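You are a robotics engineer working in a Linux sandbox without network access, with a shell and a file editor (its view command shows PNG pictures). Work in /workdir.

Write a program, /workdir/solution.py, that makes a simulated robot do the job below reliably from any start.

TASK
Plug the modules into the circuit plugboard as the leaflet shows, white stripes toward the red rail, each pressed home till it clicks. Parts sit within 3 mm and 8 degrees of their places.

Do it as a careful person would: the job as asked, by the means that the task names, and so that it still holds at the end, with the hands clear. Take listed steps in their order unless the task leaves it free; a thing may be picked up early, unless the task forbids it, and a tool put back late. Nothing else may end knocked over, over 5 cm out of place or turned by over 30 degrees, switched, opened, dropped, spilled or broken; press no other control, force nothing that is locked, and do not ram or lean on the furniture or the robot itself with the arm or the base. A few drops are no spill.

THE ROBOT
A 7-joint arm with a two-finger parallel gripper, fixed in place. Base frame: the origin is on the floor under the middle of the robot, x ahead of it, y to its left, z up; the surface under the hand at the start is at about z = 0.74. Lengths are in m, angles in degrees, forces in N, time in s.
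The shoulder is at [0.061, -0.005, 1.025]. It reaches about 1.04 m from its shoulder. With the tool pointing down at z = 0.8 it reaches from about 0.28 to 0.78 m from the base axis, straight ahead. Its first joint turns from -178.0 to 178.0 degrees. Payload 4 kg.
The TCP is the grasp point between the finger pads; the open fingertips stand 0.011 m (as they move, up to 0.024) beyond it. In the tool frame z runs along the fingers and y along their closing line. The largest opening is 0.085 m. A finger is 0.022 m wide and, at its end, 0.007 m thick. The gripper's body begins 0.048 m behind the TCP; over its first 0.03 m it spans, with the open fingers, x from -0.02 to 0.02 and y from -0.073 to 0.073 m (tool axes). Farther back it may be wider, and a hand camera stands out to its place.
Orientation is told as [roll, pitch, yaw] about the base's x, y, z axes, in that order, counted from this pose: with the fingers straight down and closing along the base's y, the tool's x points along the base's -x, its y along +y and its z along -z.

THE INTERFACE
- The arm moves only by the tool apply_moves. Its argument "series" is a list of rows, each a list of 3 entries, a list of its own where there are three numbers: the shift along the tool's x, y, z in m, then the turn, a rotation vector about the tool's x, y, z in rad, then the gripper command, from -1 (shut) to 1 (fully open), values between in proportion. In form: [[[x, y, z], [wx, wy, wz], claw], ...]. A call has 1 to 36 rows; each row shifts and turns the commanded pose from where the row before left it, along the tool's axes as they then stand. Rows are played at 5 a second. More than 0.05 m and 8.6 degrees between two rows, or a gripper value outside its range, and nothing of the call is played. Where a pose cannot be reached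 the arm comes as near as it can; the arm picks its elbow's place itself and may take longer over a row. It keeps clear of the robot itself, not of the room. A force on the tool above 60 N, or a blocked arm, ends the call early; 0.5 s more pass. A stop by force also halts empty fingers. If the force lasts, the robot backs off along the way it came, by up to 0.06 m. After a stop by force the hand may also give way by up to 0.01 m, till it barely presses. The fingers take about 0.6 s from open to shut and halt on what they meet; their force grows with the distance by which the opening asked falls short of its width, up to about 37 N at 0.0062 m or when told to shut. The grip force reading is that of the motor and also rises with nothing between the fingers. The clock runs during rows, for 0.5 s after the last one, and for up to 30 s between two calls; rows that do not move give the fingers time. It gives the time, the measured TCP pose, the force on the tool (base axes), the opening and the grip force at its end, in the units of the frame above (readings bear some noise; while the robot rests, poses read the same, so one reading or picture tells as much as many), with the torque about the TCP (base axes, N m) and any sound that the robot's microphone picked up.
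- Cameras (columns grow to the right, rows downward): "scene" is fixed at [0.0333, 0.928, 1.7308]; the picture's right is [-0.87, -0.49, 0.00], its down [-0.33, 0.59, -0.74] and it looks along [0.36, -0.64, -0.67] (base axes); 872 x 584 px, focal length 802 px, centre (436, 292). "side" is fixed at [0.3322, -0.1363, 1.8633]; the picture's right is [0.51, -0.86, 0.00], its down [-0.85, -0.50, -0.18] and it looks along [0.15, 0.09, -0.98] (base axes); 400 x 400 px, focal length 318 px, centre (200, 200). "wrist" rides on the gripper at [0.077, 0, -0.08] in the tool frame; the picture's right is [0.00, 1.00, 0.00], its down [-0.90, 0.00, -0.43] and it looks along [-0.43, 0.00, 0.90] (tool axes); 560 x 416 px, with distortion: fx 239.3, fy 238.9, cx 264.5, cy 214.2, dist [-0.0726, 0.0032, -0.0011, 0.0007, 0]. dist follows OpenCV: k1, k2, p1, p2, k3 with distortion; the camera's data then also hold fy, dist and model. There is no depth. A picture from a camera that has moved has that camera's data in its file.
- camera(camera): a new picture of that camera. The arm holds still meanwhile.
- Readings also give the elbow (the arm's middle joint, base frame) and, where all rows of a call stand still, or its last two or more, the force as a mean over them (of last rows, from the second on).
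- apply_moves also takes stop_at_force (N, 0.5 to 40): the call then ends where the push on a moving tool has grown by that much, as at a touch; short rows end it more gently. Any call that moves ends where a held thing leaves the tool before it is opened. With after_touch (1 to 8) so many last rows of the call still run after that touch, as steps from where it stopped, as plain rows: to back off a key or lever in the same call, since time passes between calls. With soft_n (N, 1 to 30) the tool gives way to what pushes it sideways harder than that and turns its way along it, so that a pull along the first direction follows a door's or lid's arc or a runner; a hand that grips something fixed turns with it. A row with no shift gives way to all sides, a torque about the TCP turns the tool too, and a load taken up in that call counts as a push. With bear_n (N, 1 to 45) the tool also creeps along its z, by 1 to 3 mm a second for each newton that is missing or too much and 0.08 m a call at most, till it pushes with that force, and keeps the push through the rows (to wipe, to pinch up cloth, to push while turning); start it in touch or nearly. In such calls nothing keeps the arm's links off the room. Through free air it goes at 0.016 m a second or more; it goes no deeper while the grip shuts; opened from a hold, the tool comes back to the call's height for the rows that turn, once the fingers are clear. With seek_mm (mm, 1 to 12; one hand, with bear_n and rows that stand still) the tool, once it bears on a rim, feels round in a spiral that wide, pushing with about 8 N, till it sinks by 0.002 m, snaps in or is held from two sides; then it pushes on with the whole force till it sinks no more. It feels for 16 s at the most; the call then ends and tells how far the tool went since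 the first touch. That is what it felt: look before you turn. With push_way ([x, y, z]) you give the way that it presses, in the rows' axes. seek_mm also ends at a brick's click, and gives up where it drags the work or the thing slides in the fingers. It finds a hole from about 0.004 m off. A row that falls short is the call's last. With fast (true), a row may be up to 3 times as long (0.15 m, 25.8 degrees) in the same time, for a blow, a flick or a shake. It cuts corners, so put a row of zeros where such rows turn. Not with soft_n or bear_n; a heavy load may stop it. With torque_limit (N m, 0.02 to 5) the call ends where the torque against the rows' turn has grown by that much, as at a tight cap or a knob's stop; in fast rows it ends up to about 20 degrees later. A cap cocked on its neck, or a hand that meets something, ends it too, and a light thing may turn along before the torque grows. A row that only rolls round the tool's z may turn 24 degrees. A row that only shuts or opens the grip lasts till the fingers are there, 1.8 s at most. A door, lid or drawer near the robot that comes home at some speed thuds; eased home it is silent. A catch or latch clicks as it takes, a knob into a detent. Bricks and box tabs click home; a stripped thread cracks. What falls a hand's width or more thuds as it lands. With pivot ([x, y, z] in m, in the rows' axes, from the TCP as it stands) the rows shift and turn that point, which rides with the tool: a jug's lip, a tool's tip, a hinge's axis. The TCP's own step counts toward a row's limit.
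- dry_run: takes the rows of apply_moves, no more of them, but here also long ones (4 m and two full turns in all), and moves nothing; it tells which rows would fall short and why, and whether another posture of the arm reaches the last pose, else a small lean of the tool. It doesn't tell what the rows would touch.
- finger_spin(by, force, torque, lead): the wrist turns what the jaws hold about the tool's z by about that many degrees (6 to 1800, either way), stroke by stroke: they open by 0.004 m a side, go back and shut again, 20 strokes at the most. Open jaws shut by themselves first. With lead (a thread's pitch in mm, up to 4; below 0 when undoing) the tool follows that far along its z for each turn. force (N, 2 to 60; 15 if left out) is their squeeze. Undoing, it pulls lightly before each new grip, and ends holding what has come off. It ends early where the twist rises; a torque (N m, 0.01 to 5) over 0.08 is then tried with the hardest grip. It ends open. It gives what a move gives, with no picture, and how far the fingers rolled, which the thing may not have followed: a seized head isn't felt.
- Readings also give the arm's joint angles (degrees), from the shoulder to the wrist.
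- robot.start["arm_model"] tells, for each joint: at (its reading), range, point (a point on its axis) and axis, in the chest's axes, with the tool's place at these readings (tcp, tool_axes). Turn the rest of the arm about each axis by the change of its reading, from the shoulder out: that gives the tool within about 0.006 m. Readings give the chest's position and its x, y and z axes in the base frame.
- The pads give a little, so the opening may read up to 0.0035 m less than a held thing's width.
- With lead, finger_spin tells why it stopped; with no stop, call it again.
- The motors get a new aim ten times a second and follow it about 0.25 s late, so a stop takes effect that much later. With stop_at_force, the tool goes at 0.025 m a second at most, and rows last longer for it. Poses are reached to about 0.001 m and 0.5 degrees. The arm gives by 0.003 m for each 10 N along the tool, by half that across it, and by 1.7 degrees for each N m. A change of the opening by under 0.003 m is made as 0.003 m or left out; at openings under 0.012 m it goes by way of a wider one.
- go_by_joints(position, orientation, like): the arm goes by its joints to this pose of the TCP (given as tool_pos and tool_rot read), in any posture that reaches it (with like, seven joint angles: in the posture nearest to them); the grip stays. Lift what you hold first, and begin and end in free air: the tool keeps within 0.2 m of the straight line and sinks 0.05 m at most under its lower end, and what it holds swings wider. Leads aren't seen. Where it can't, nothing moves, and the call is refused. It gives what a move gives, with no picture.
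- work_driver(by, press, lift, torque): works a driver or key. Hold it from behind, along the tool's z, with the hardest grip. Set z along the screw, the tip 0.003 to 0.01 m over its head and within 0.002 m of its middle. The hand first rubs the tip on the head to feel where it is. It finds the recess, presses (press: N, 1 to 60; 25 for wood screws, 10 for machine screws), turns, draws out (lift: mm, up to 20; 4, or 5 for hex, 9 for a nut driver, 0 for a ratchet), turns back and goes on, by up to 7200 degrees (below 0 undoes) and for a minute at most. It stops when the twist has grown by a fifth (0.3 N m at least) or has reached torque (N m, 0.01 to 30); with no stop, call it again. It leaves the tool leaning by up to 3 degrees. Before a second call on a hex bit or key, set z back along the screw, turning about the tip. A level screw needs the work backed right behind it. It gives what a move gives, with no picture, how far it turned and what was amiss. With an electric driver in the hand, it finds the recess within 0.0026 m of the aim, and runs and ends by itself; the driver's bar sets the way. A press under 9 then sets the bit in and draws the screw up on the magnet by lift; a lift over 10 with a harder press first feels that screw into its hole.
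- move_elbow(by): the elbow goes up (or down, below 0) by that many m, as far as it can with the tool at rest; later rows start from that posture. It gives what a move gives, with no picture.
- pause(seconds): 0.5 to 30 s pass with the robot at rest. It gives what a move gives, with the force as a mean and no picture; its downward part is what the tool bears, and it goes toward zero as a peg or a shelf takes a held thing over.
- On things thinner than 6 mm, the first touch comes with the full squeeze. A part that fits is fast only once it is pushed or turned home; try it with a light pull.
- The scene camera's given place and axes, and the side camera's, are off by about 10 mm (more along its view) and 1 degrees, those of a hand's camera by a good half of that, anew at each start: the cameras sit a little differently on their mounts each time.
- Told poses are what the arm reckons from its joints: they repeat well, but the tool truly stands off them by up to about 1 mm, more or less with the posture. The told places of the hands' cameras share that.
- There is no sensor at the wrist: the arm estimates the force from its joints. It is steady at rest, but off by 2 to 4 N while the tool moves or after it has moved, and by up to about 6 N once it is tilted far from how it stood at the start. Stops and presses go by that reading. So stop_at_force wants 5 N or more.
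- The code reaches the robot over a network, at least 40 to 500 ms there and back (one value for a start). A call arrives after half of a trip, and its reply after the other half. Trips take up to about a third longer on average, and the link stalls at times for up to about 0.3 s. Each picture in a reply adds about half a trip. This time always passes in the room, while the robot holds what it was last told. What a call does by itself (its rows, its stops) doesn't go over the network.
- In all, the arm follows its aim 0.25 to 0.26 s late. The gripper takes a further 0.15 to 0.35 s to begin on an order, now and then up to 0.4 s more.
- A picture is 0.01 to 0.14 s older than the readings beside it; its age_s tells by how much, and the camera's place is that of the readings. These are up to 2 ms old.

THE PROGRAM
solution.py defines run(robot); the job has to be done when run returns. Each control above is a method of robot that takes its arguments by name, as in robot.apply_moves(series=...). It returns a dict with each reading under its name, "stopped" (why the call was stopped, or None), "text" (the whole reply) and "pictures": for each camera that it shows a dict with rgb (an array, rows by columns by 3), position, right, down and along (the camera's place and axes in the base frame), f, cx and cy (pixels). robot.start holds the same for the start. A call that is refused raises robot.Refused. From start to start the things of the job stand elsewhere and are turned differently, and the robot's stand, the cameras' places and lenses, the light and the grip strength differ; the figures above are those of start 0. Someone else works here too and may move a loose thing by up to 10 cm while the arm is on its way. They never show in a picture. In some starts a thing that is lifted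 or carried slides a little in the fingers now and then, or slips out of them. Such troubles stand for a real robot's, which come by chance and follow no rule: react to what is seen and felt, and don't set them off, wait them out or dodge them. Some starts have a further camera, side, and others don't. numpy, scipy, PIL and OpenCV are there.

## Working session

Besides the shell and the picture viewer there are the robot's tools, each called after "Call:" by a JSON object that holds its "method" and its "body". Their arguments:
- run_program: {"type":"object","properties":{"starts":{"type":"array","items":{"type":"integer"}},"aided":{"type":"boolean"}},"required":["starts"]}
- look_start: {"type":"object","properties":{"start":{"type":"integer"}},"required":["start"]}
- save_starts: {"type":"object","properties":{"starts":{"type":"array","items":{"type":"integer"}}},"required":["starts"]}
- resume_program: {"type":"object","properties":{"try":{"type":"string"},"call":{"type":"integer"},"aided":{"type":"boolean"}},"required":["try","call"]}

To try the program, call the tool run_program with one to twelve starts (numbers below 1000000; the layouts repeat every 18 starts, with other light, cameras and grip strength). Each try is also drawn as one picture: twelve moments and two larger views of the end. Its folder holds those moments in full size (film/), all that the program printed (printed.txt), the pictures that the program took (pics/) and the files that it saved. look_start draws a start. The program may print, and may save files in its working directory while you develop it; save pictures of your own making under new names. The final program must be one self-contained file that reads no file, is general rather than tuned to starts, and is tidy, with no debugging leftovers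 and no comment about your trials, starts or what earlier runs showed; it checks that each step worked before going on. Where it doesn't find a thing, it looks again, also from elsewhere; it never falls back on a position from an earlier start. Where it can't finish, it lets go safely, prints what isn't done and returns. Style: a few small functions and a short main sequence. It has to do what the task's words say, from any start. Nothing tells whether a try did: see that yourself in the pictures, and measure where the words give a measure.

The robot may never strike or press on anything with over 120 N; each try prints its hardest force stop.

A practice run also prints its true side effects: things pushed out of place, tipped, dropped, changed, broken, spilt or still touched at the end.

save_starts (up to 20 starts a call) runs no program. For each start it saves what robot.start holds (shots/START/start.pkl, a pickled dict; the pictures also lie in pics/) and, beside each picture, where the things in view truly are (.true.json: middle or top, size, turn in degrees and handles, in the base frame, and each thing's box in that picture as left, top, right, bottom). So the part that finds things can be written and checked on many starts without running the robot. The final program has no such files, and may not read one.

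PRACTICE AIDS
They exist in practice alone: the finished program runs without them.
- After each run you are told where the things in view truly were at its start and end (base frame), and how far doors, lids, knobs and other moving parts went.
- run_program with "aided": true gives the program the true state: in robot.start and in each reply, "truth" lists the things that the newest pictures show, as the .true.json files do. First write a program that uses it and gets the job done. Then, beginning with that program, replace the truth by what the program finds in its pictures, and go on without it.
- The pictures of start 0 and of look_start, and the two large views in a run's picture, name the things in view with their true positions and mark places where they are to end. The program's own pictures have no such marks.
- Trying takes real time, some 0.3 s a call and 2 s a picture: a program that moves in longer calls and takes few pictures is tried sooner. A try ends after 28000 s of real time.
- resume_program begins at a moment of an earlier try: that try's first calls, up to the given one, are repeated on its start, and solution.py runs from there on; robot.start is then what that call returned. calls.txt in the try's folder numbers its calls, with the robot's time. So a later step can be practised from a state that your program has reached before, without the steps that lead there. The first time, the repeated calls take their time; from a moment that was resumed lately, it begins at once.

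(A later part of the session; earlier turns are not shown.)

```bash
cd /workdir && cat src/p1_base.py src/p2_arm.py
```

```text
"""Plugs the modules of the lamp circuit into the plugboard, in the leaflet's order.

The wrist camera is calibrated on the board's sockets; then board, trays, leaflet and modules are
located. Each module is measured from close by, turned upright (by way of the table where one
grip won't do), measured again in the hand, felt into its sockets and pressed till it clicks.
"""
import functools
import itertools
from dataclasses import dataclass, field

import cv2
import numpy as np
from scipy import ndimage
from scipy.optimize import least_squares
from scipy.spatial import cKDTree
from scipy.spatial.transform import Rotation

# The leaflet's steps as (kind, column, row): columns count from the battery, rows from the red rail.
CIRCUIT = [
    ("link", 0, 1), ("fuse", 0, 0),
    ("red lamp", 1, 2), ("blue resistor", 1, 1), ("link", 1, 0),
    ("yellow lamp", 2, 2), ("beige resistor", 2, 1), ("diode", 2, 0),
    ("green lamp", 3, 2), ("beige resistor", 3, 1), ("link", 3, 0),
    ("orange lamp", 4, 2), ("blue resistor", 4, 1), ("diode", 4, 0),
]

# Sizes in m. A module's frame lies in the middle of its body: y towards the stripe, z away from the pins.
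TABLE_Z = 0.74
BOARD = np.array([0.31, 0.23, 0.03])
BOARD_TOP = TABLE_Z + BOARD[2]
SLOT_PITCH, PIN_PITCH, PIN_LENGTH = 0.058, 0.019, 0.014
BODY = np.array([0.011, 0.019, 0.010])

UP = np.array([0.0, 0.0, 1.0])
FINGERS_DOWN = np.diag([-1.0, 1.0, -1.0])


class Setback(Exception):
    """A step didn't work; the robot has to look again before it goes on."""


# ---------------------------------------------------------------- geometry

def unit(v):
    return v / np.maximum(np.linalg.norm(v, axis=-1, keepdims=True), 1e-12)


def turn(vector):
    """Rotation matrices for rotation vectors."""
    vector = np.asarray(vector, float)
    return Rotation.from_rotvec(vector.reshape(-1, 3)).as_matrix().reshape(vector.shape + (3,))


def pose(rotation=np.eye(3), position=(0, 0, 0)):
    rotation, position = np.asarray(rotation, float), np.asarray(position, float)
    out = np.zeros(np.broadcast_shapes(rotation.shape[:-2], position.shape[:-1]) + (4, 4))
    out[..., :3, :3], out[..., :3, 3], out[..., 3, 3] = rotation, position, 1
    return out


def flat_pose(x, y, z, yaw):
    return pose(turn(UP * yaw), (x, y, z))


def shifted(frame, by):
    return pose(frame[..., :3, :3], frame[..., :3, 3] + by)


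def carry(frame, points):
    """Points given in a frame, expressed in that frame's parent."""
    return points @ np.swapaxes(frame[..., :3, :3], -1, -2) + frame[..., None, :3, 3]


def apart(a, b):
    """Distance and angle (degrees) between two poses."""
    cosine = ((a[..., :3, :3] * b[..., :3, :3]).sum((-1, -2)) - 1) / 2
    return np.linalg.norm(a[..., :3, 3] - b[..., :3, 3], axis=-1), np.degrees(np.arccos(np.clip(cosine, -1, 1)))


def angle_about(a, b, axis):
    return np.degrees(np.arctan2((np.cross(a, b) * axis).sum(-1), (a * b).sum(-1)))


def grid(*axes):
    return np.array(list(itertools.product(*axes)), float)


@dataclass
class Boxes:
    """Oriented boxes: their frames and half sizes."""
    frames: np.ndarray = field(default_factory=lambda: np.zeros((0, 4, 4)))
    halves: np.ndarray = field(default_factory=lambda: np.zeros((0, 3)))

    @staticmethod
    def spanning(*spans):
        """Boxes from (x0, x1, y0, y1, z0, z1)."""
        spans = np.array(spans, float).reshape(-1, 3, 2)
        return Boxes(pose(position=spans.mean(2)), abs(spans[..., 1] - spans[..., 0]) / 2)

    def at(self, frame):
        return Boxes(frame @ self.frames, self.halves)

    def grown(self, by):
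        return Boxes(self.frames, self.halves + by)

    def __add__(self, other):
        return Boxes(np.concatenate([self.frames, other.frames]), np.concatenate([self.halves, other.halves]))

    def near(self, point, radius):
        keep = self.depths(point[None])[:, 0] > -radius
        return Boxes(self.frames[keep], self.halves[keep])

    def depths(self, points):
        """How deep each point lies in each box (below 0: outside)."""
        depth = self.halves[:, None] - abs(carry(np.linalg.inv(self.frames), points))
        return np.minimum(np.minimum(depth[..., 0], depth[..., 1]), depth[..., 2])

    def pierced(self, origin, points):
        """Whether the lines of sight from origin to the points pass through a box."""
        inverse = np.linalg.inv(self.frames)
        start = carry(inverse, np.reshape(origin, (-1, 3)))
        way = carry(inverse, points) - start + 1e-12
        reach = self.halves[:, None] / abs(way)
        enter, leave = (-start / way - reach).max(-1), (-start / way + reach).min(-1)
        return ((enter < leave) & (enter < 1) & (leave > 0)).any(0)


def box_gaps(rotations, centres, halves, half):
    """Gaps, by separating axes, between boxes (one per last index) and an upright box round the origin."""
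    def rolled(values, axis):
        return np.roll(values, -1, axis), np.roll(values, -2, axis)

    size, half, centres = abs(rotations), half[:, None, None], centres[:, None]
    faces = abs(centres) - half - (size * halves).sum(1, keepdims=True)
    own_faces = abs((rotations * centres).sum(0)) - halves - (size * half).sum(0)
    (c1, c2), (r1, r2), (a1, a2) = rolled(centres, 0), rolled(rotations, 0), rolled(half, 0)
    (b1, b2), (s1, s2) = rolled(halves, 0), rolled(size, 1)
    edges = abs(c2 * r1 - c1 * r2) - a1 * abs(r2) - a2 * abs(r1) - b1 * s2 - b2 * s1 - 1e-5
    edges /= np.sqrt(np.maximum(1 - size * size, 1e-12))
    return np.maximum(np.maximum(faces.max((0, 1)), own_faces.max(0)), edges.max((0, 1)))


def clearance(frames, movers, things, most=0.03):
    """For each frame, the least gap between the boxes riding on it and the things (below 0: overlap)."""
    out, reach = np.full(len(frames), most), np.linalg.norm(movers.halves, axis=1) + most
    centres = carry(frames, movers.frames[:, :3, 3])
    for inverse, half in zip(np.linalg.inv(things.frames), things.halves):
        local = carry(inverse, centres.reshape(-1, 3)).reshape(centres.shape)
        outside = np.maximum(abs(local) - half, 0)
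        n, m = np.nonzero(np.einsum("nmi,nmi->nm", outside, outside) < reach ** 2)
        if len(n):
            rotations = (inverse[:3, :3] @ frames[n, :3, :3] @ movers.frames[m, :3, :3]).transpose(1, 2, 0)
            np.minimum.at(out, n, box_gaps(rotations.copy(), local[n, m].T.copy(), movers.halves[m].T.copy(), half))
    return out

# ---------------------------------------------------------------- the arm

FULL_OPENING = 0.085
HAND_BODY = Boxes.spanning(
    (-0.020, 0.020, -0.046, 0.046, -0.105, -0.050), (-0.038, 0.038, -0.038, 0.038, -0.170, -0.102),
    (-0.056, -0.030, -0.015, 0.015, -0.124, -0.085), (0.030, 0.079, -0.046, 0.046, -0.170, -0.139),
    (-0.043, 0.043, -0.043, 0.043, -0.355, -0.170),
) + Boxes(pose(turn([0, -0.445, 0]), (0.083, 0, -0.101))[None], np.full((1, 3), 0.015))


def fingertip(opening):
    """How far the fingertips stand beyond the TCP."""
    return np.interp(opening, [0, 0.022, 0.038, 0.051, 0.07, 0.085], [0.0242, 0.0236, 0.0223, 0.0203, 0.016, 0.011])


def finger_boxes(opening):
    y, z = opening / 2, fingertip(opening)
    parts = [(0.011, y, y + 0.007, z - 0.038, z), (0.007, y, y + 0.014, z - 0.040, z - 0.006),
             (0.014, y, y + 0.032, z - 0.062, z - 0.042), (0.019, 0, y + 0.030 + (0.085 - opening) * 0.4, -0.1, z - 0.060)]
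    return Boxes.spanning(*[(-x, x, side * y0, side * y1, z0, z1) for x, y0, y1, z0, z1 in parts for side in (1, -1)])


def hand_boxes(opening):
    return finger_boxes(opening) + HAND_BODY


def hand_pose(position, yaw, lean=(0, 0, 0)):
    """Fingers down, turned by yaw about the vertical, then leant by a level rotation vector (radians)."""
    return pose(turn(lean) @ turn(np.multiply.outer(yaw, UP)) @ FINGERS_DOWN, position)


def pitched_pose(position, yaw, pitch):
    """Fingers down, turned by yaw and pitched so that the camera rises (degrees)."""
    return hand_pose(position, np.radians(yaw)) @ pose(turn(np.multiply.outer(np.radians(pitch), [0, 1, 0])))


class Arm:
    """Moves the tool along checked paths and keeps track of the commanded pose."""

    def __init__(self, robot):
        self.robot, self.state, self.clicked = robot, robot.start, False
        model, chest = robot.start["arm_model"], np.array(robot.start["chest position"])
        joints = np.array([model["point"][1], model["point"][3], model["point"][5], model["tcp"]])
        self.links = np.linalg.norm(np.diff(joints, axis=0), axis=1)
        self.shoulder = chest + [*model["point"][0][:2], joints[0, 2]]
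        self.aim, self.opening, self.shut = self.tool, FULL_OPENING, False

    @property
    def tool(self):
        rotation = Rotation.from_euler("xyz", self.state["tool_rot"], degrees=True).as_matrix()
        return pose(rotation @ FINGERS_DOWN, self.state["tool_pos"])

    def call(self, control, **arguments):
        try:
            reply = getattr(self.robot, control)(**arguments)
        except self.robot.Refused as refusal:
            raise Setback(f"{control} was refused ({refusal})") from refusal
        self.clicked |= any(sound in str(reply.get("heard")) for sound in ("snap", "click"))
        if "tool_pos" in reply:
            self.state = reply
        return reply

    def posture(self, tools):
        """Stretch of the arm (1 is straight), bearing, and the three wrist angles, with the elbow up."""
        upper, lower, hand = self.links
        fingers = tools[..., :3, 2]
        wrist = tools[..., :3, 3] - hand * fingers - self.shoulder
        span = np.linalg.norm(wrist, axis=-1, keepdims=True)
        hinge = unit(np.cross(UP, wrist))
        along = (span ** 2 + upper ** 2 - lower ** 2) / (2 * span)
        elbow = (along * wrist + np.sqrt(np.maximum(upper ** 2 - along ** 2, 0)) * np.cross(wrist, hinge)) / span
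        forearm = unit(wrist - elbow)
        bend = unit(np.cross(forearm, fingers))
        return (span[..., 0] / (upper + lower), np.degrees(np.arctan2(wrist[..., 1], wrist[..., 0])),
                angle_about(hinge, bend, -forearm), angle_about(forearm, fingers, bend),
                angle_about(-bend, tools[..., :3, 1], -fingers))

    def reaches(self, tools):
        stretch, _, twist, bend, roll = self.posture(tools)
        return (stretch > 0.42) & (stretch < 0.985) & (abs(twist) < 110) & (bend > 18) & (bend < 108) & (abs(roll) < 152)

    def yaw_and_lean(self, tool, roll=None):
        """The arguments of hand_pose for a tool pose, with the yaw wound as the last joint will be."""
        fingers = tool[:3, 2]
        lean = unit(np.cross(-UP, fingers)) * np.arccos(np.clip(-fingers[2], -1, 1))
        level = turn(-lean) @ tool[:3, :3] @ FINGERS_DOWN
        _, bearing, _, _, planned_roll = self.posture(tool)
        near = np.radians((planned_roll if roll is None else roll) + bearing + 180)
        return near + (np.arctan2(level[1, 0], level[0, 0]) - near + np.pi) % (2 * np.pi) - np.pi, lean

    def route(self, stations):
        """Closely spaced poses from the commanded pose through the stations."""
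        keys = [np.hstack([self.aim[:3, 3], *self.yaw_and_lean(self.aim, self.state["joint angles"][6])])]
        keys += [np.hstack([tool[:3, 3], *self.yaw_and_lean(tool)]) for tool in stations]
        steps = []
        for a, b in zip(keys, keys[1:]):
            count = max(np.linalg.norm(b[:3] - a[:3]) / 0.04, np.linalg.norm(b[3:] - a[3:]) / 0.13)
            steps += [*np.linspace(a, b, int(count) + 2)[1:], b]
        steps = np.array(steps)
        return hand_pose(steps[:, :3], steps[:, 3], steps[:, 4:])

    def rows(self, poses):
        grip = -1.0 if self.shut else min(1.0, 2 * self.opening / FULL_OPENING - 1)
        steps = np.linalg.inv(np.concatenate([self.aim[None], poses[:-1]])) @ poses
        turns = Rotation.from_matrix(steps[:, :3, :3]).as_rotvec()
        return [[step[:3, 3].tolist(), rotation.tolist(), float(grip)] for step, rotation in zip(steps, turns)]

    def can_follow(self, poses):
        """Whether the arm gets through the poses, and without straightening its wrist."""
        _, _, twist, bend, _ = self.posture(poses)
        if (abs(twist) > 125).any() or (bend < 12).any():
            return False
        kept = poses[::-1][::-(-len(poses) // 36)][::-1]
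        return "would fall short" not in self.call("dry_run", series=self.rows(kept))

    def play(self, poses, **options):
        """Moves through the poses; tells whether the end was reached."""
        for first in range(0, len(poses), 36):
            part = poses[first:first + 36]
            reply = self.call("apply_moves", series=self.rows(part), **options)
            distance, angle = apart(part[-1], self.tool)
            strayed = bool(reply["stopped"]) or distance > 0.006 or angle > 2.5
            error = Rotation.from_matrix(self.tool[:3, :3] @ part[-1, :3, :3].T).as_rotvec()
            self.aim = pose(turn(error * (1 if angle > 2.5 else 0.25)) @ part[-1, :3, :3], self.tool[:3, 3])
            if strayed:
                return False
            self.aim[:3, 3] += 0.7 * (part[-1, :3, 3] - self.tool[:3, 3])
        return True

    def slide(self, goal, step=0.02, **options):
        """Moves straight to a nearby pose."""
        distance, angle = apart(self.aim, goal)
        share = np.linspace(0, 1, int(max(distance / step, angle / 7)) + 2)[1:, None]
        rotation = Rotation.from_matrix(goal[:3, :3] @ self.aim[:3, :3].T).as_rotvec()
        way = goal[:3, 3] - self.aim[:3, 3]
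        return self.play(pose(turn(share * rotation) @ self.aim[:3, :3], self.aim[:3, 3] + share * way), **options)

    def rest(self, rows=1, **options):
        return self.play(np.repeat(self.aim[None], rows, 0), **options)

    def grip(self):
        """Shuts the fingers and returns the gap that is left."""
        self.shut = True
        self.rest(2)
        return self.state["finger_gap"]

    def open(self, opening):
        self.opening, self.shut = opening, False
        self.rest(2)

    def regain_posture(self):
        """Goes up into free air, and there by the joints back to the posture that the paths are planned for."""
        bearing = np.arctan2(self.aim[1, 3], self.aim[0, 3])
        place = (0.45 * np.cos(bearing), 0.45 * np.sin(bearing), 1.05)
        self.slide(shifted(self.aim, UP * 0.04))
        self.slide(pose(self.aim[:3, :3], place), step=0.04)
        if self.tool[2, 3] > 0.96:
            self.call("go_by_joints", position=list(place), orientation=[0, 0, 180],
                      like=[np.degrees(bearing), 15, 0, 90, 0, 75, 0])
            self.aim = self.tool

    def detours(self, goal):
        """Lists of stations that end at the goal, the most direct first."""
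        yield [goal]
        ends = self.aim, goal
        for height in (0.86, 0.92):
            yield [shifted(end, UP * max(0, height - end[2, 3])) for end in ends] + [goal]
        for height, radius in ((0.90, 0.66), (0.94, 0.55), (1.0, 0.48)):
            inner = []
            for end in ends:
                yaw, lean = self.yaw_and_lean(end)
                place = end[:2, 3] * min(1, radius / np.linalg.norm(end[:2, 3]))
                inner.append(hand_pose([*place, max(height, end[2, 3])], yaw, lean * 0.5))
            yield inner + [goal]
            yield [shifted(self.aim, UP * 0.04)] + inner + [shifted(goal, UP * 0.04), goal]

    def travel(self, goal, obstacles, load=Boxes()):
        """Goes to the goal by the first way that is clear and within reach; tells whether there is one."""
        if self.state["joint angles"][5] < 0 or abs(self.state["joint angles"][4]) > 160:
            self.regain_posture()
        movers = hand_boxes(self.opening) + load
        ends = np.array([self.aim, goal])
        end_gaps = clearance(ends, movers, obstacles)
        for stations in self.detours(goal):
            poses = self.route(stations)
            away = np.linalg.norm(poses[:, None, :3, 3] - ends[:, :3, 3], axis=-1)
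            needed = np.minimum(0.02, (end_gaps - 0.003 + 0.15 * away).min(1))
            if (clearance(poses, movers, obstacles) >= needed).all() and self.can_follow(poses):
                if self.play(poses):
                    return True
                raise Setback(f"the arm didn't get through ({self.state['stopped'] or 'it fell short'})")
        return False
```

```bash
cd /workdir && cat src/p7_look.py
```

```text
# ---------------------------------------------------------------- what the robot knows of the table

PRESENT = 36
UNSEEN_BOXES = TABLE_BOXES + Boxes.spanning((0.15, 1.3, -1, 1, TABLE_Z, 0.82), (0.8, 1.3, -1, 1, TABLE_Z, 1.02))


@dataclass(eq=False)
class Module:
    kind: str
    frame: np.ndarray
    hold: Grips = None

    @property
    def place(self):
        return self.frame[:3, 3]

    def load(self):
        """Its boxes in the frame of the tool that holds it."""
        return module_boxes(self.kind).at(np.linalg.inv(self.hold.poses))


class Bench:
    """The arm, the camera's mount, and where the board, the fixtures and the modules are believed to be."""

    def __init__(self, robot):
        self.arm, self.mount, self.surveys = Arm(robot), np.eye(4), 0
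        self.board = self.white = self.held = None
        self.mishaps, self.vacant = [], []
        self.fixtures, self.holes, self.loose, self.plugged = UNSEEN_BOXES, np.zeros((0, 4, 4)), [], 0

    def slot(self, step):
        return self.board @ slot_in_board(*CIRCUIT[step][1:])

    def solids(self):
        return self.fixtures if self.board is None else self.fixtures + BOARD_BOXES.at(self.board)

    def obstacles(self, besides=None):
        boxes = [module_boxes(CIRCUIT[step][0]).at(self.slot(step)) for step in range(self.plugged)]
        boxes += [module_boxes(module.kind).at(module.frame) for module in self.loose if module is not besides]
        return sum(boxes, self.solids())

    def look(self):
        picture = self.arm.call("camera", camera="wrist")["pictures"]["wrist"]
        return View(picture, self.arm.tool, self.arm.state["finger_gap"], self.mount)

    def look_from(self, tools):
        """A list with the view from the first of the tool poses that can be reached; empty if none can."""
        for tool in tools:
            if self.arm.travel(tool, self.obstacles()):
                return [self.look()]
        return []

    def patches(self, views, kind, place, besides=None):
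        obstacles = self.obstacles(besides).near(place, 0.15)
        return [Patch(view, place, kind, self.white, obstacles) for view in views]

    def plan(self, module):
        """The ways to bring a module to the next slot."""
        obstacles = self.obstacles(module)
        free = self.holes[clearance(shifted(self.holes, UP * 0.004), Boxes(pose()[None], BODY[None]), obstacles) > 0.002]
        stops, rests = [np.array([*frames, *free]) for frames in resting_places(self.board, obstacles)]
        return Plan(self.arm, self.slot(self.plugged) @ same_turns(module.kind), stops, rests, obstacles, self.mishaps)


def overlook(bench, x, y, pitch):
    """A view from high above the table, from as near to x, y as the arm can go."""
    tools = [pitched_pose((x - back, y, 0.96 - 0.0012 * pitch), 180, pitch) for back in np.arange(0, 0.25, 0.04)]
    return bench.look_from([tool for tool in tools if bench.arm.reaches(tool)])


def find_board(bench):
    """Finds the empty board by its sockets and calibrates the camera on them."""
    views = []
    for y, (x, pitch) in itertools.product((0.06, -0.1, 0.22), ((0.66, 25), (0.52, 0))):
        views += overlook(bench, x, y, pitch)
        board = guess_board(views)
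        if board is not None and len(views) > 1:
            break
    else:
        raise Setback("the board isn't found")
    x, y = min(board[0, 3], 0.62), board[1, 3]
    for place, yaw, pitch in (((x, y - 0.06, 0.91), 90, 30), ((x - 0.05, y + 0.08, 0.92), 100, -12), ((x, y + 0.06, 0.91), 270, 30)):
        views += bench.look_from([pitched_pose(place, yaw, pitch)])
    board, mount, matches = adjust_board(views, board, np.eye(4))
    if matches < 50:
        raise Setback("the camera isn't calibrated")
    board = rechecked_board(views, board, 0)
    bench.board, bench.mount, bench.white = board, mount, board_white(views, board)
    return views


def best_views(views, place):
    """The three views that show a place most steeply, closely and wholly."""
    around = place + grid((-0.015, 0.015), (-0.015, 0.015), [0])
    merits = [unit(view.eye - place)[2] ** 2 / np.linalg.norm(view.eye - place)
              * sample(view.unhidden(), view.pixels(around)).mean() ** 2 for view in views]
    return [views[k] for k in np.argsort(merits)[::-1][:3] if merits[k] > 0]


def among(place, others, radius):
    """How many of the other places lie within a radius of a place."""
    return sum(np.linalg.norm(place - other) < radius for other in others)


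def sightings(bench, views, kind, places, count):
    """Fits a kind of module at the places in turn, till so many are certain; yields each with its sureness."""
    certain = []
    for tried, place in enumerate(places):
        if len(certain) >= count and tried >= count + 3:
            break
        patches = [] if among(place, certain, 0.022) else bench.patches(best_views(views, place), kind, place)
        if patches:
            module = Module(kind, fit_module(patches, kind, place, bench.solids())[0][0])
            sureness = evidence(patches, kind, module.frame) - 15 * among(module.place, bench.vacant, 0.015)
            if sureness > 1.4 * PRESENT and not among(module.place, certain, 0.016):
                certain.append(module.place)
            yield sureness, module


def find_modules(bench, views, edges):
    """Takes stock of the modules that aren't plugged in yet; searches longest for the kind that is needed next."""
    known, bench.loose, found = bench.loose, [], []
    wanted = [kind for kind, _, _ in CIRCUIT[bench.plugged:]]
    taken = [bench.slot(step)[:3, 3] for step in range(bench.plugged)]
    for kind, spots in spot_modules(views, bench.white, bench.board).items():
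        places = [place for place in [module.place for module in known if module.kind == kind] + spots
                  if edges[0] + 0.012 < place[1] < edges[1] - 0.012 and not among(place, taken, 0.022)
                  and bench.solids().depths(place[None]).max() < 0.004]
        if kind in wanted:
            found += sightings(bench, views, kind, places[:100 if kind == wanted[0] else 15], wanted.count(kind))
    for sureness, module in sorted(found, key=lambda pair: -pair[0]):
        if sureness > 0.75 * PRESENT and module.kind in wanted and not among(module.place, taken, 0.016):
            wanted.remove(module.kind)
            taken.append(module.place)
            bench.loose.append(module)


def survey(bench):
    """Looks over the whole table, each time from slightly other places, and takes stock."""
    bench.arm.opening = FULL_OPENING
    calibration = find_board(bench) if bench.board is None else []
    dx, dy = [(0, 0), (0.04, 0.05), (-0.04, -0.03)][bench.surveys % 3]
    bench.surveys += 1
    lanes = bench.board[1, 3] + np.clip(np.linspace(-0.38, 0.38, 5) + dy, -0.41, 0.41)
    views = [view for x, pitch, ys in ((0.52, 0, lanes), (0.66, 25, lanes[::-1])) for y in ys
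             for view in overlook(bench, x + dx, y, pitch)]
    if len(views) < 4:
        raise Setback("the table can't be overlooked")
    if calibration:
        bench.board, bench.mount, _ = adjust_board(views + calibration, bench.board, bench.mount, (0.005, 0.002))
    else:
        bench.board = adjust_board(views, bench.board)[0]
    bench.board = rechecked_board(views + calibration, bench.board, bench.plugged)
    edges = find_table_edges(views, bench.white, bench.board)
    trays, bench.fixtures = find_fixtures(views, bench.white, bench.board, edges)
    bench.holes = find_holes(views, trays)
    find_modules(bench, views, edges)


def measure(bench, module):
    """Looks at a module from close by till its pose is beyond doubt. One that has just clicked needs less proof."""
    views, sure, enough = [], False, PRESENT / 2 if bench.arm.clicked else PRESENT
    bench.arm.opening = FULL_OPENING
    for _ in range(4):
        views += bench.look_from(next_viewpoints(bench.arm, module.place, bench.obstacles(module), views))
        if len(views) < 2:
            continue
        patches = bench.patches(views, module.kind, module.place, module)
        frames, scores = fit_module(patches, module.kind, module.place, bench.solids())
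        likely = evidence(patches, module.kind, frames[0]) > enough
        sure = likely and evidence(patches[-1:], module.kind, frames[0]) > enough / 2
        if not likely and len(views) > 2:
            break
        if sure:
            module.frame = levelled(frames)[0] if upright(frames[0]) else frames[0]
            rivals = apart(frames[:, None], frames[0] @ same_turns(module.kind))[1].min(1) > 25
            if scores[0] - scores[rivals].max(initial=0) > 30:
                break
    if not sure:
        bench.vacant.append(module.place)
        raise Setback(f"the {module.kind} isn't where it was")
    bench.board = adjust_board(views, bench.board, slacks=(0.005, 0.002))[0]


def measure_in_hand(bench, module):
    """Corrects the hold on a module by a picture: it can have slid along the pads and turned between them."""
    view = bench.look()
    expected = view.tool @ np.linalg.inv(module.hold.poses)
    hand = finger_boxes(module.hold.widths + 0.001).at(view.tool)
    patch = Patch(view, expected[:3, 3], module.kind, bench.white, hand, in_hand=True)
    closing = abs(module.hold.poses[:3, 1]).round()

    def scorer(blur):
        def score(frames):
            distance, angle = apart(frames, expected)
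            return patch.score(frames, sketch(module.kind), blur) - 6 * np.log1p((distance / 0.002) ** 2 + (angle / 5) ** 2)
        return score

    frames = np.repeat(expected[None], 6, 0)
    frames, _ = climb(scorer(0.001), frames, 0.005 * (1 - closing), 0.2 * closing, 8)
    frames, scores = climb(scorer(0.0005), np.concatenate([expected[None], frames]), 0.0012 * (1 - closing), 0.05 * closing, 10)
    module.frame = frames[scores.argmax()]
    module.hold = rated_grips((np.linalg.inv(module.frame) @ view.tool)[None])[0]
    bench.board = adjust_board([view], bench.board, slacks=(0.005, 0.002))[0]
```

```bash
cd /workdir && cat src/p8_act.py
```

```text
# ---------------------------------------------------------------- handling a module

def roomiest_opening(tool, width, obstacles):
    """The opening that shares the room best between the module and what stands beside it."""
    rooms = np.array([SIDE_ROOM, 0.004, 0.0055, 0.007])
    gaps = np.array([clearance(tool[None], finger_boxes(width + 2 * room), obstacles)[0] for room in rooms])
    fits = gaps >= np.minimum(rooms - 0.001, gaps[0] - 0.0002)
    return width + 2 * rooms[fits].max()


def mishap(bench, tool, what):
    """A setback at a tool pose, which plans will shun from now on."""
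    bench.mishaps.append(tool)
    return Setback(what)


def take(bench, module, grip):
    """Grips a module, if a last look shows it still in its place, and lifts it."""
    arm, tool = bench.arm, module.frame @ grip.poses
    arm.opening = roomiest_opening(tool, grip.widths, bench.obstacles(module))
    if not arm.travel(shifted(tool, HOVER * way_out(tool)), bench.obstacles()):
        raise mishap(bench, tool, f"there is no clear way to the {module.kind}")
    patches = bench.patches([bench.look()], module.kind, module.place, module)
    if patches[0].seen[76:116, 76:116].mean() > 0.7 and evidence(patches, module.kind, module.frame) < PRESENT / 6:
        raise mishap(bench, tool, f"the {module.kind} isn't under the fingers")
    arm.slide(tool, step=0.005, stop_at_force=8)
    if apart(arm.tool, tool)[0] > 0.0035:
        raise mishap(bench, tool, "the fingers met something")
    bench.held, module.hold = module, grip
    if not -0.008 < arm.grip() - grip.widths < 0.003:
        let_go(bench, module)
        raise mishap(bench, tool, f"the fingers missed the {module.kind}")
    if not arm.slide(shifted(arm.aim, UP * HOVER), step=0.008):
        raise mishap(bench, tool, f"the {module.kind} didn't come up")


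def let_go(bench, module):
    """Opens the fingers and draws them off the module."""
    arm = bench.arm
    module.frame = arm.tool @ np.linalg.inv(module.hold.poses)
    arm.open(roomiest_opening(arm.tool, module.hold.widths, bench.obstacles(module)))
    bench.held = module.hold = None
    arm.slide(shifted(arm.aim, HOVER * way_out(arm.aim)), step=0.01)


def lower(arm, tool, quick, beyond):
    """Goes down towards a tool pose, by feel from a height over it on; returns how far above it the tool ends."""
    arm.slide(shifted(tool, UP * quick), step=0.005, stop_at_force=12)
    arm.slide(shifted(tool, -UP * beyond), step=0.002, stop_at_force=6)
    return arm.tool[2, 3] - tool[2, 3]


def push(arm, rows, way=np.zeros(3), **options):
    """Presses straight down for so many rows, with the tool at rest or going a level way."""
    poses = shifted(arm.aim, np.linspace(0 * way, way, rows))
    arm.play(poses, push_way=(arm.aim[:3, :3].T @ -UP).tolist(), **options)
    arm.aim[:3, 3] = arm.tool[:3, 3]


def insert(bench, module, goal, force):
    """Feels the pins of the held module into a pair of holes and pushes; tells whether they went in."""
    arm = bench.arm
    arm.clicked = False
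    height = lower(arm, goal @ module.hold.poses, PIN_LENGTH + 0.005, 0)
    if height > PIN_LENGTH + 0.01:
        raise Setback(f"something is in the way of the {module.kind}")
    if not arm.clicked and (force > 20 or height > 0.003):
        push(arm, 3, bear_n=force, seek_mm=4)
    if arm.clicked:
        return True
    measure_in_hand(bench, module)
    return abs(module.frame[2, 3] - goal[2, 3]) < PIN_LENGTH / 2


def put(bench, module, goal):
    """Brings the held module to its goal and lets go; to another if the way is barred or the module has slid too far."""
    arm, obstacles = bench.arm, bench.obstacles(module)
    for _ in range(5):
        if goal is None:
            goal = bench.plan(module).choose(module.hold[None], np.zeros(1))[1]
        tool = goal @ module.hold.poses
        if not arm.travel(shifted(tool, UP * HOVER), obstacles, module.load()):
            bench.mishaps.append(tool)
            goal = None
            continue
        if not upright(goal):
            lower(arm, tool, 0.008, 0.002)
            return let_go(bench, module)
        measure_in_hand(bench, module)
        if grip_costs(arm, shifted(goal, UP * 0.004), module.hold[None], obstacles)[0] > 12:
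            goal = None
            continue
        in_board = goal[2, 3] > BOARD_TOP + BODY[2] / 2
        if in_board:
            goal = min(bench.slot(bench.plugged) @ same_turns(module.kind), key=lambda slot: apart(slot, goal)[1])
        if insert(bench, module, goal, 42 if in_board else 10):
            return let_go(bench, module)
        arm.slide(shifted(arm.aim, UP * 0.02))
    raise mishap(bench, tool, f"the {module.kind} doesn't find its holes")


def touch_top(bench, module, opening, yaws, pitches):
    """Sets the fingertips on the middle of a module's top, at the first pitch and yaw that will do."""
    arm, obstacles = bench.arm, bench.obstacles(module)
    arm.opening = opening
    pitch, yaw = grid(pitches, yaws).T
    tools = pitched_pose(module.place + UP * (abs(module.frame[2, :3]) @ BODY), yaw, pitch)
    tools = tools @ pose(position=np.outer(np.sign(pitch), (0.011, 0, 0)) - UP * fingertip(opening))
    tools = tools[arm.reaches(tools) & (clearance(tools, hand_boxes(opening), obstacles) > 0.002)]
    if not any(arm.travel(shifted(tool, UP * 0.02), bench.obstacles()) for tool in tools[:10]):
        raise Setback(f"the {module.kind} is out of reach")
    arm.slide(shifted(arm.aim, -UP * 0.024), step=0.004, stop_at_force=6)


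def press_home(bench, module):
    """Presses on a module's top with the fingertips, either side of the part there, till it clicks."""
    arm, yaw = bench.arm, np.degrees(np.arctan2(bench.board[1, 0], bench.board[0, 0]))
    arm.clicked = False
    touch_top(bench, module, 0.013, (yaw + 90, yaw - 90), (0, 10, -10, 20, -20))
    if not arm.clicked:
        push(arm, 20, bear_n=45, soft_n=3)
    if not arm.clicked:
        arm.slide(shifted(arm.aim, -UP * 0.005), step=0.001)
    push(arm, 20, bear_n=2, soft_n=3)
    arm.slide(shifted(arm.aim, UP * HOVER))


def drag_out(bench, module, plan):
    """Draws a module that lies too tight or too far for a grip to a better place, with the fingertips on its top."""
    def drawback(way):
        path = shifted(module.frame, np.outer((0.2, 0.5, 1), way) + UP * 0.002)
        blocked = clearance(path, module_boxes(module.kind), plan.obstacles).min() < 0
        return 100 * blocked + min(50, (plan.costs(shifted(module.frame, way), grips) + grips.flaws).min()) + way @ module.place

    grips = square_grips()
    way = min(turn(np.outer(np.radians(range(0, 360, 30)), UP)) @ (0.05, 0, 0), key=drawback)
    touch_top(bench, module, 0.0, range(0, 360, 30), sorted(range(-60, 61, 15), key=abs))
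    push(bench.arm, 15, way, bear_n=6)
    bench.arm.slide(shifted(bench.arm.aim, UP * HOVER))
    module.frame = shifted(module.frame, 0.8 * way)


def free_hand(bench):
    """Lays down what the hand still holds, and lifts the fingers clear."""
    arm, module = bench.arm, bench.held
    arm.slide(shifted(arm.aim, HOVER * (way_out(arm.aim) if module is None else UP)))
    if module is not None and arm.state["finger_gap"] > 0.012:
        obstacles = bench.obstacles(module)
        stops = resting_places(bench.board, obstacles)[0]
        costs = [grip_costs(arm, stop, module.hold[None], obstacles)[0] for stop in stops]
        tools = stops[np.argsort(costs)[:6]] @ module.hold.poses
        any(arm.travel(shifted(tool, UP * HOVER), obstacles, module.load()) for tool in tools)
        arm.slide(shifted(arm.aim, UP * (TABLE_Z - arm.aim[2, 3])), step=0.005, stop_at_force=6)
    if module is not None:
        let_go(bench, module)


# ---------------------------------------------------------------- the job

def move_on(bench, module):
    """Takes a module by the best grip and brings it to the next slot, or to a stop on the way there."""
    plan, grips = bench.plan(module), all_grips()
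    costs = plan.costs(module.frame, grips)
    if (costs + grips.flaws).min() > HOPELESS:
        return drag_out(bench, module, plan)
    grip, goal = plan.choose(grips, costs)
    take(bench, module, grip)
    put(bench, module, goal)


def plug_in(bench, module):
    """Works a module into the next slot, in as many grips as it takes, and checks that it is home."""
    presses, bench.arm.clicked = 0, False
    for _ in range(9):
        measure(bench, module)
        slots = bench.slot(bench.plugged) @ same_turns(module.kind)
        offset, askew = module.place - slots[0, :3, 3], apart(slots, module.frame)[1].min()
        if np.linalg.norm(offset[:2]) > 0.004 or offset[2] > PIN_LENGTH - 0.002 or askew > 12 or presses == 3:
            move_on(bench, module)
            presses = 0
        elif offset[2] < 0.002 and (bench.arm.clicked or presses):
            return
        else:
            press_home(bench, module)
            presses += 1
    raise Setback(f"the {module.kind} doesn't get home")


def next_module(bench, attempt):
    """A module for the next step: one that lies on the board, else the most upright; on later attempts, another."""
    kind = CIRCUIT[bench.plugged][0]
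    modules = sorted([module for module in bench.loose if module.kind == kind], key=lambda module: -module.frame[2, 2])
    if not modules:
        raise Setback(f"no {kind} is to be seen")
    aboard = [module for module in modules if BOARD_BOXES.at(bench.board).depths(module.place[None] - UP * 0.03).max() > 0]
    return aboard[0] if aboard else modules[attempt // 2 % len(modules)]


def withdraw(bench):
    """Frees the hand and parks it high above the table."""
    try:
        free_hand(bench)
        bench.arm.opening = FULL_OPENING
        bench.arm.travel(pitched_pose((0.45, bench.arm.aim[1, 3] / 2, 1.0), 180, 0), bench.obstacles())
    except Setback as setback:
        print(f"The hand isn't parked: {setback}.")


def run(robot):
    bench, attempt = Bench(robot), 0
    while bench.plugged < len(CIRCUIT) and attempt < 8:
        try:
            if attempt:
                free_hand(bench)
            if attempt or not bench.loose:
                survey(bench)
            module = next_module(bench, attempt)
            plug_in(bench, module)
            bench.loose.remove(module)
            bench.plugged, bench.mishaps, attempt = bench.plugged + 1, [], 0
        except Setback as setback:
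            print(f"Step {bench.plugged + 1}: {setback}.")
            attempt += 1
    withdraw(bench)
    for kind, column, row in CIRCUIT[bench.plugged:]:
        print(f"Not done: the {kind} in column {column + 1}, row {row + 1}.")
```

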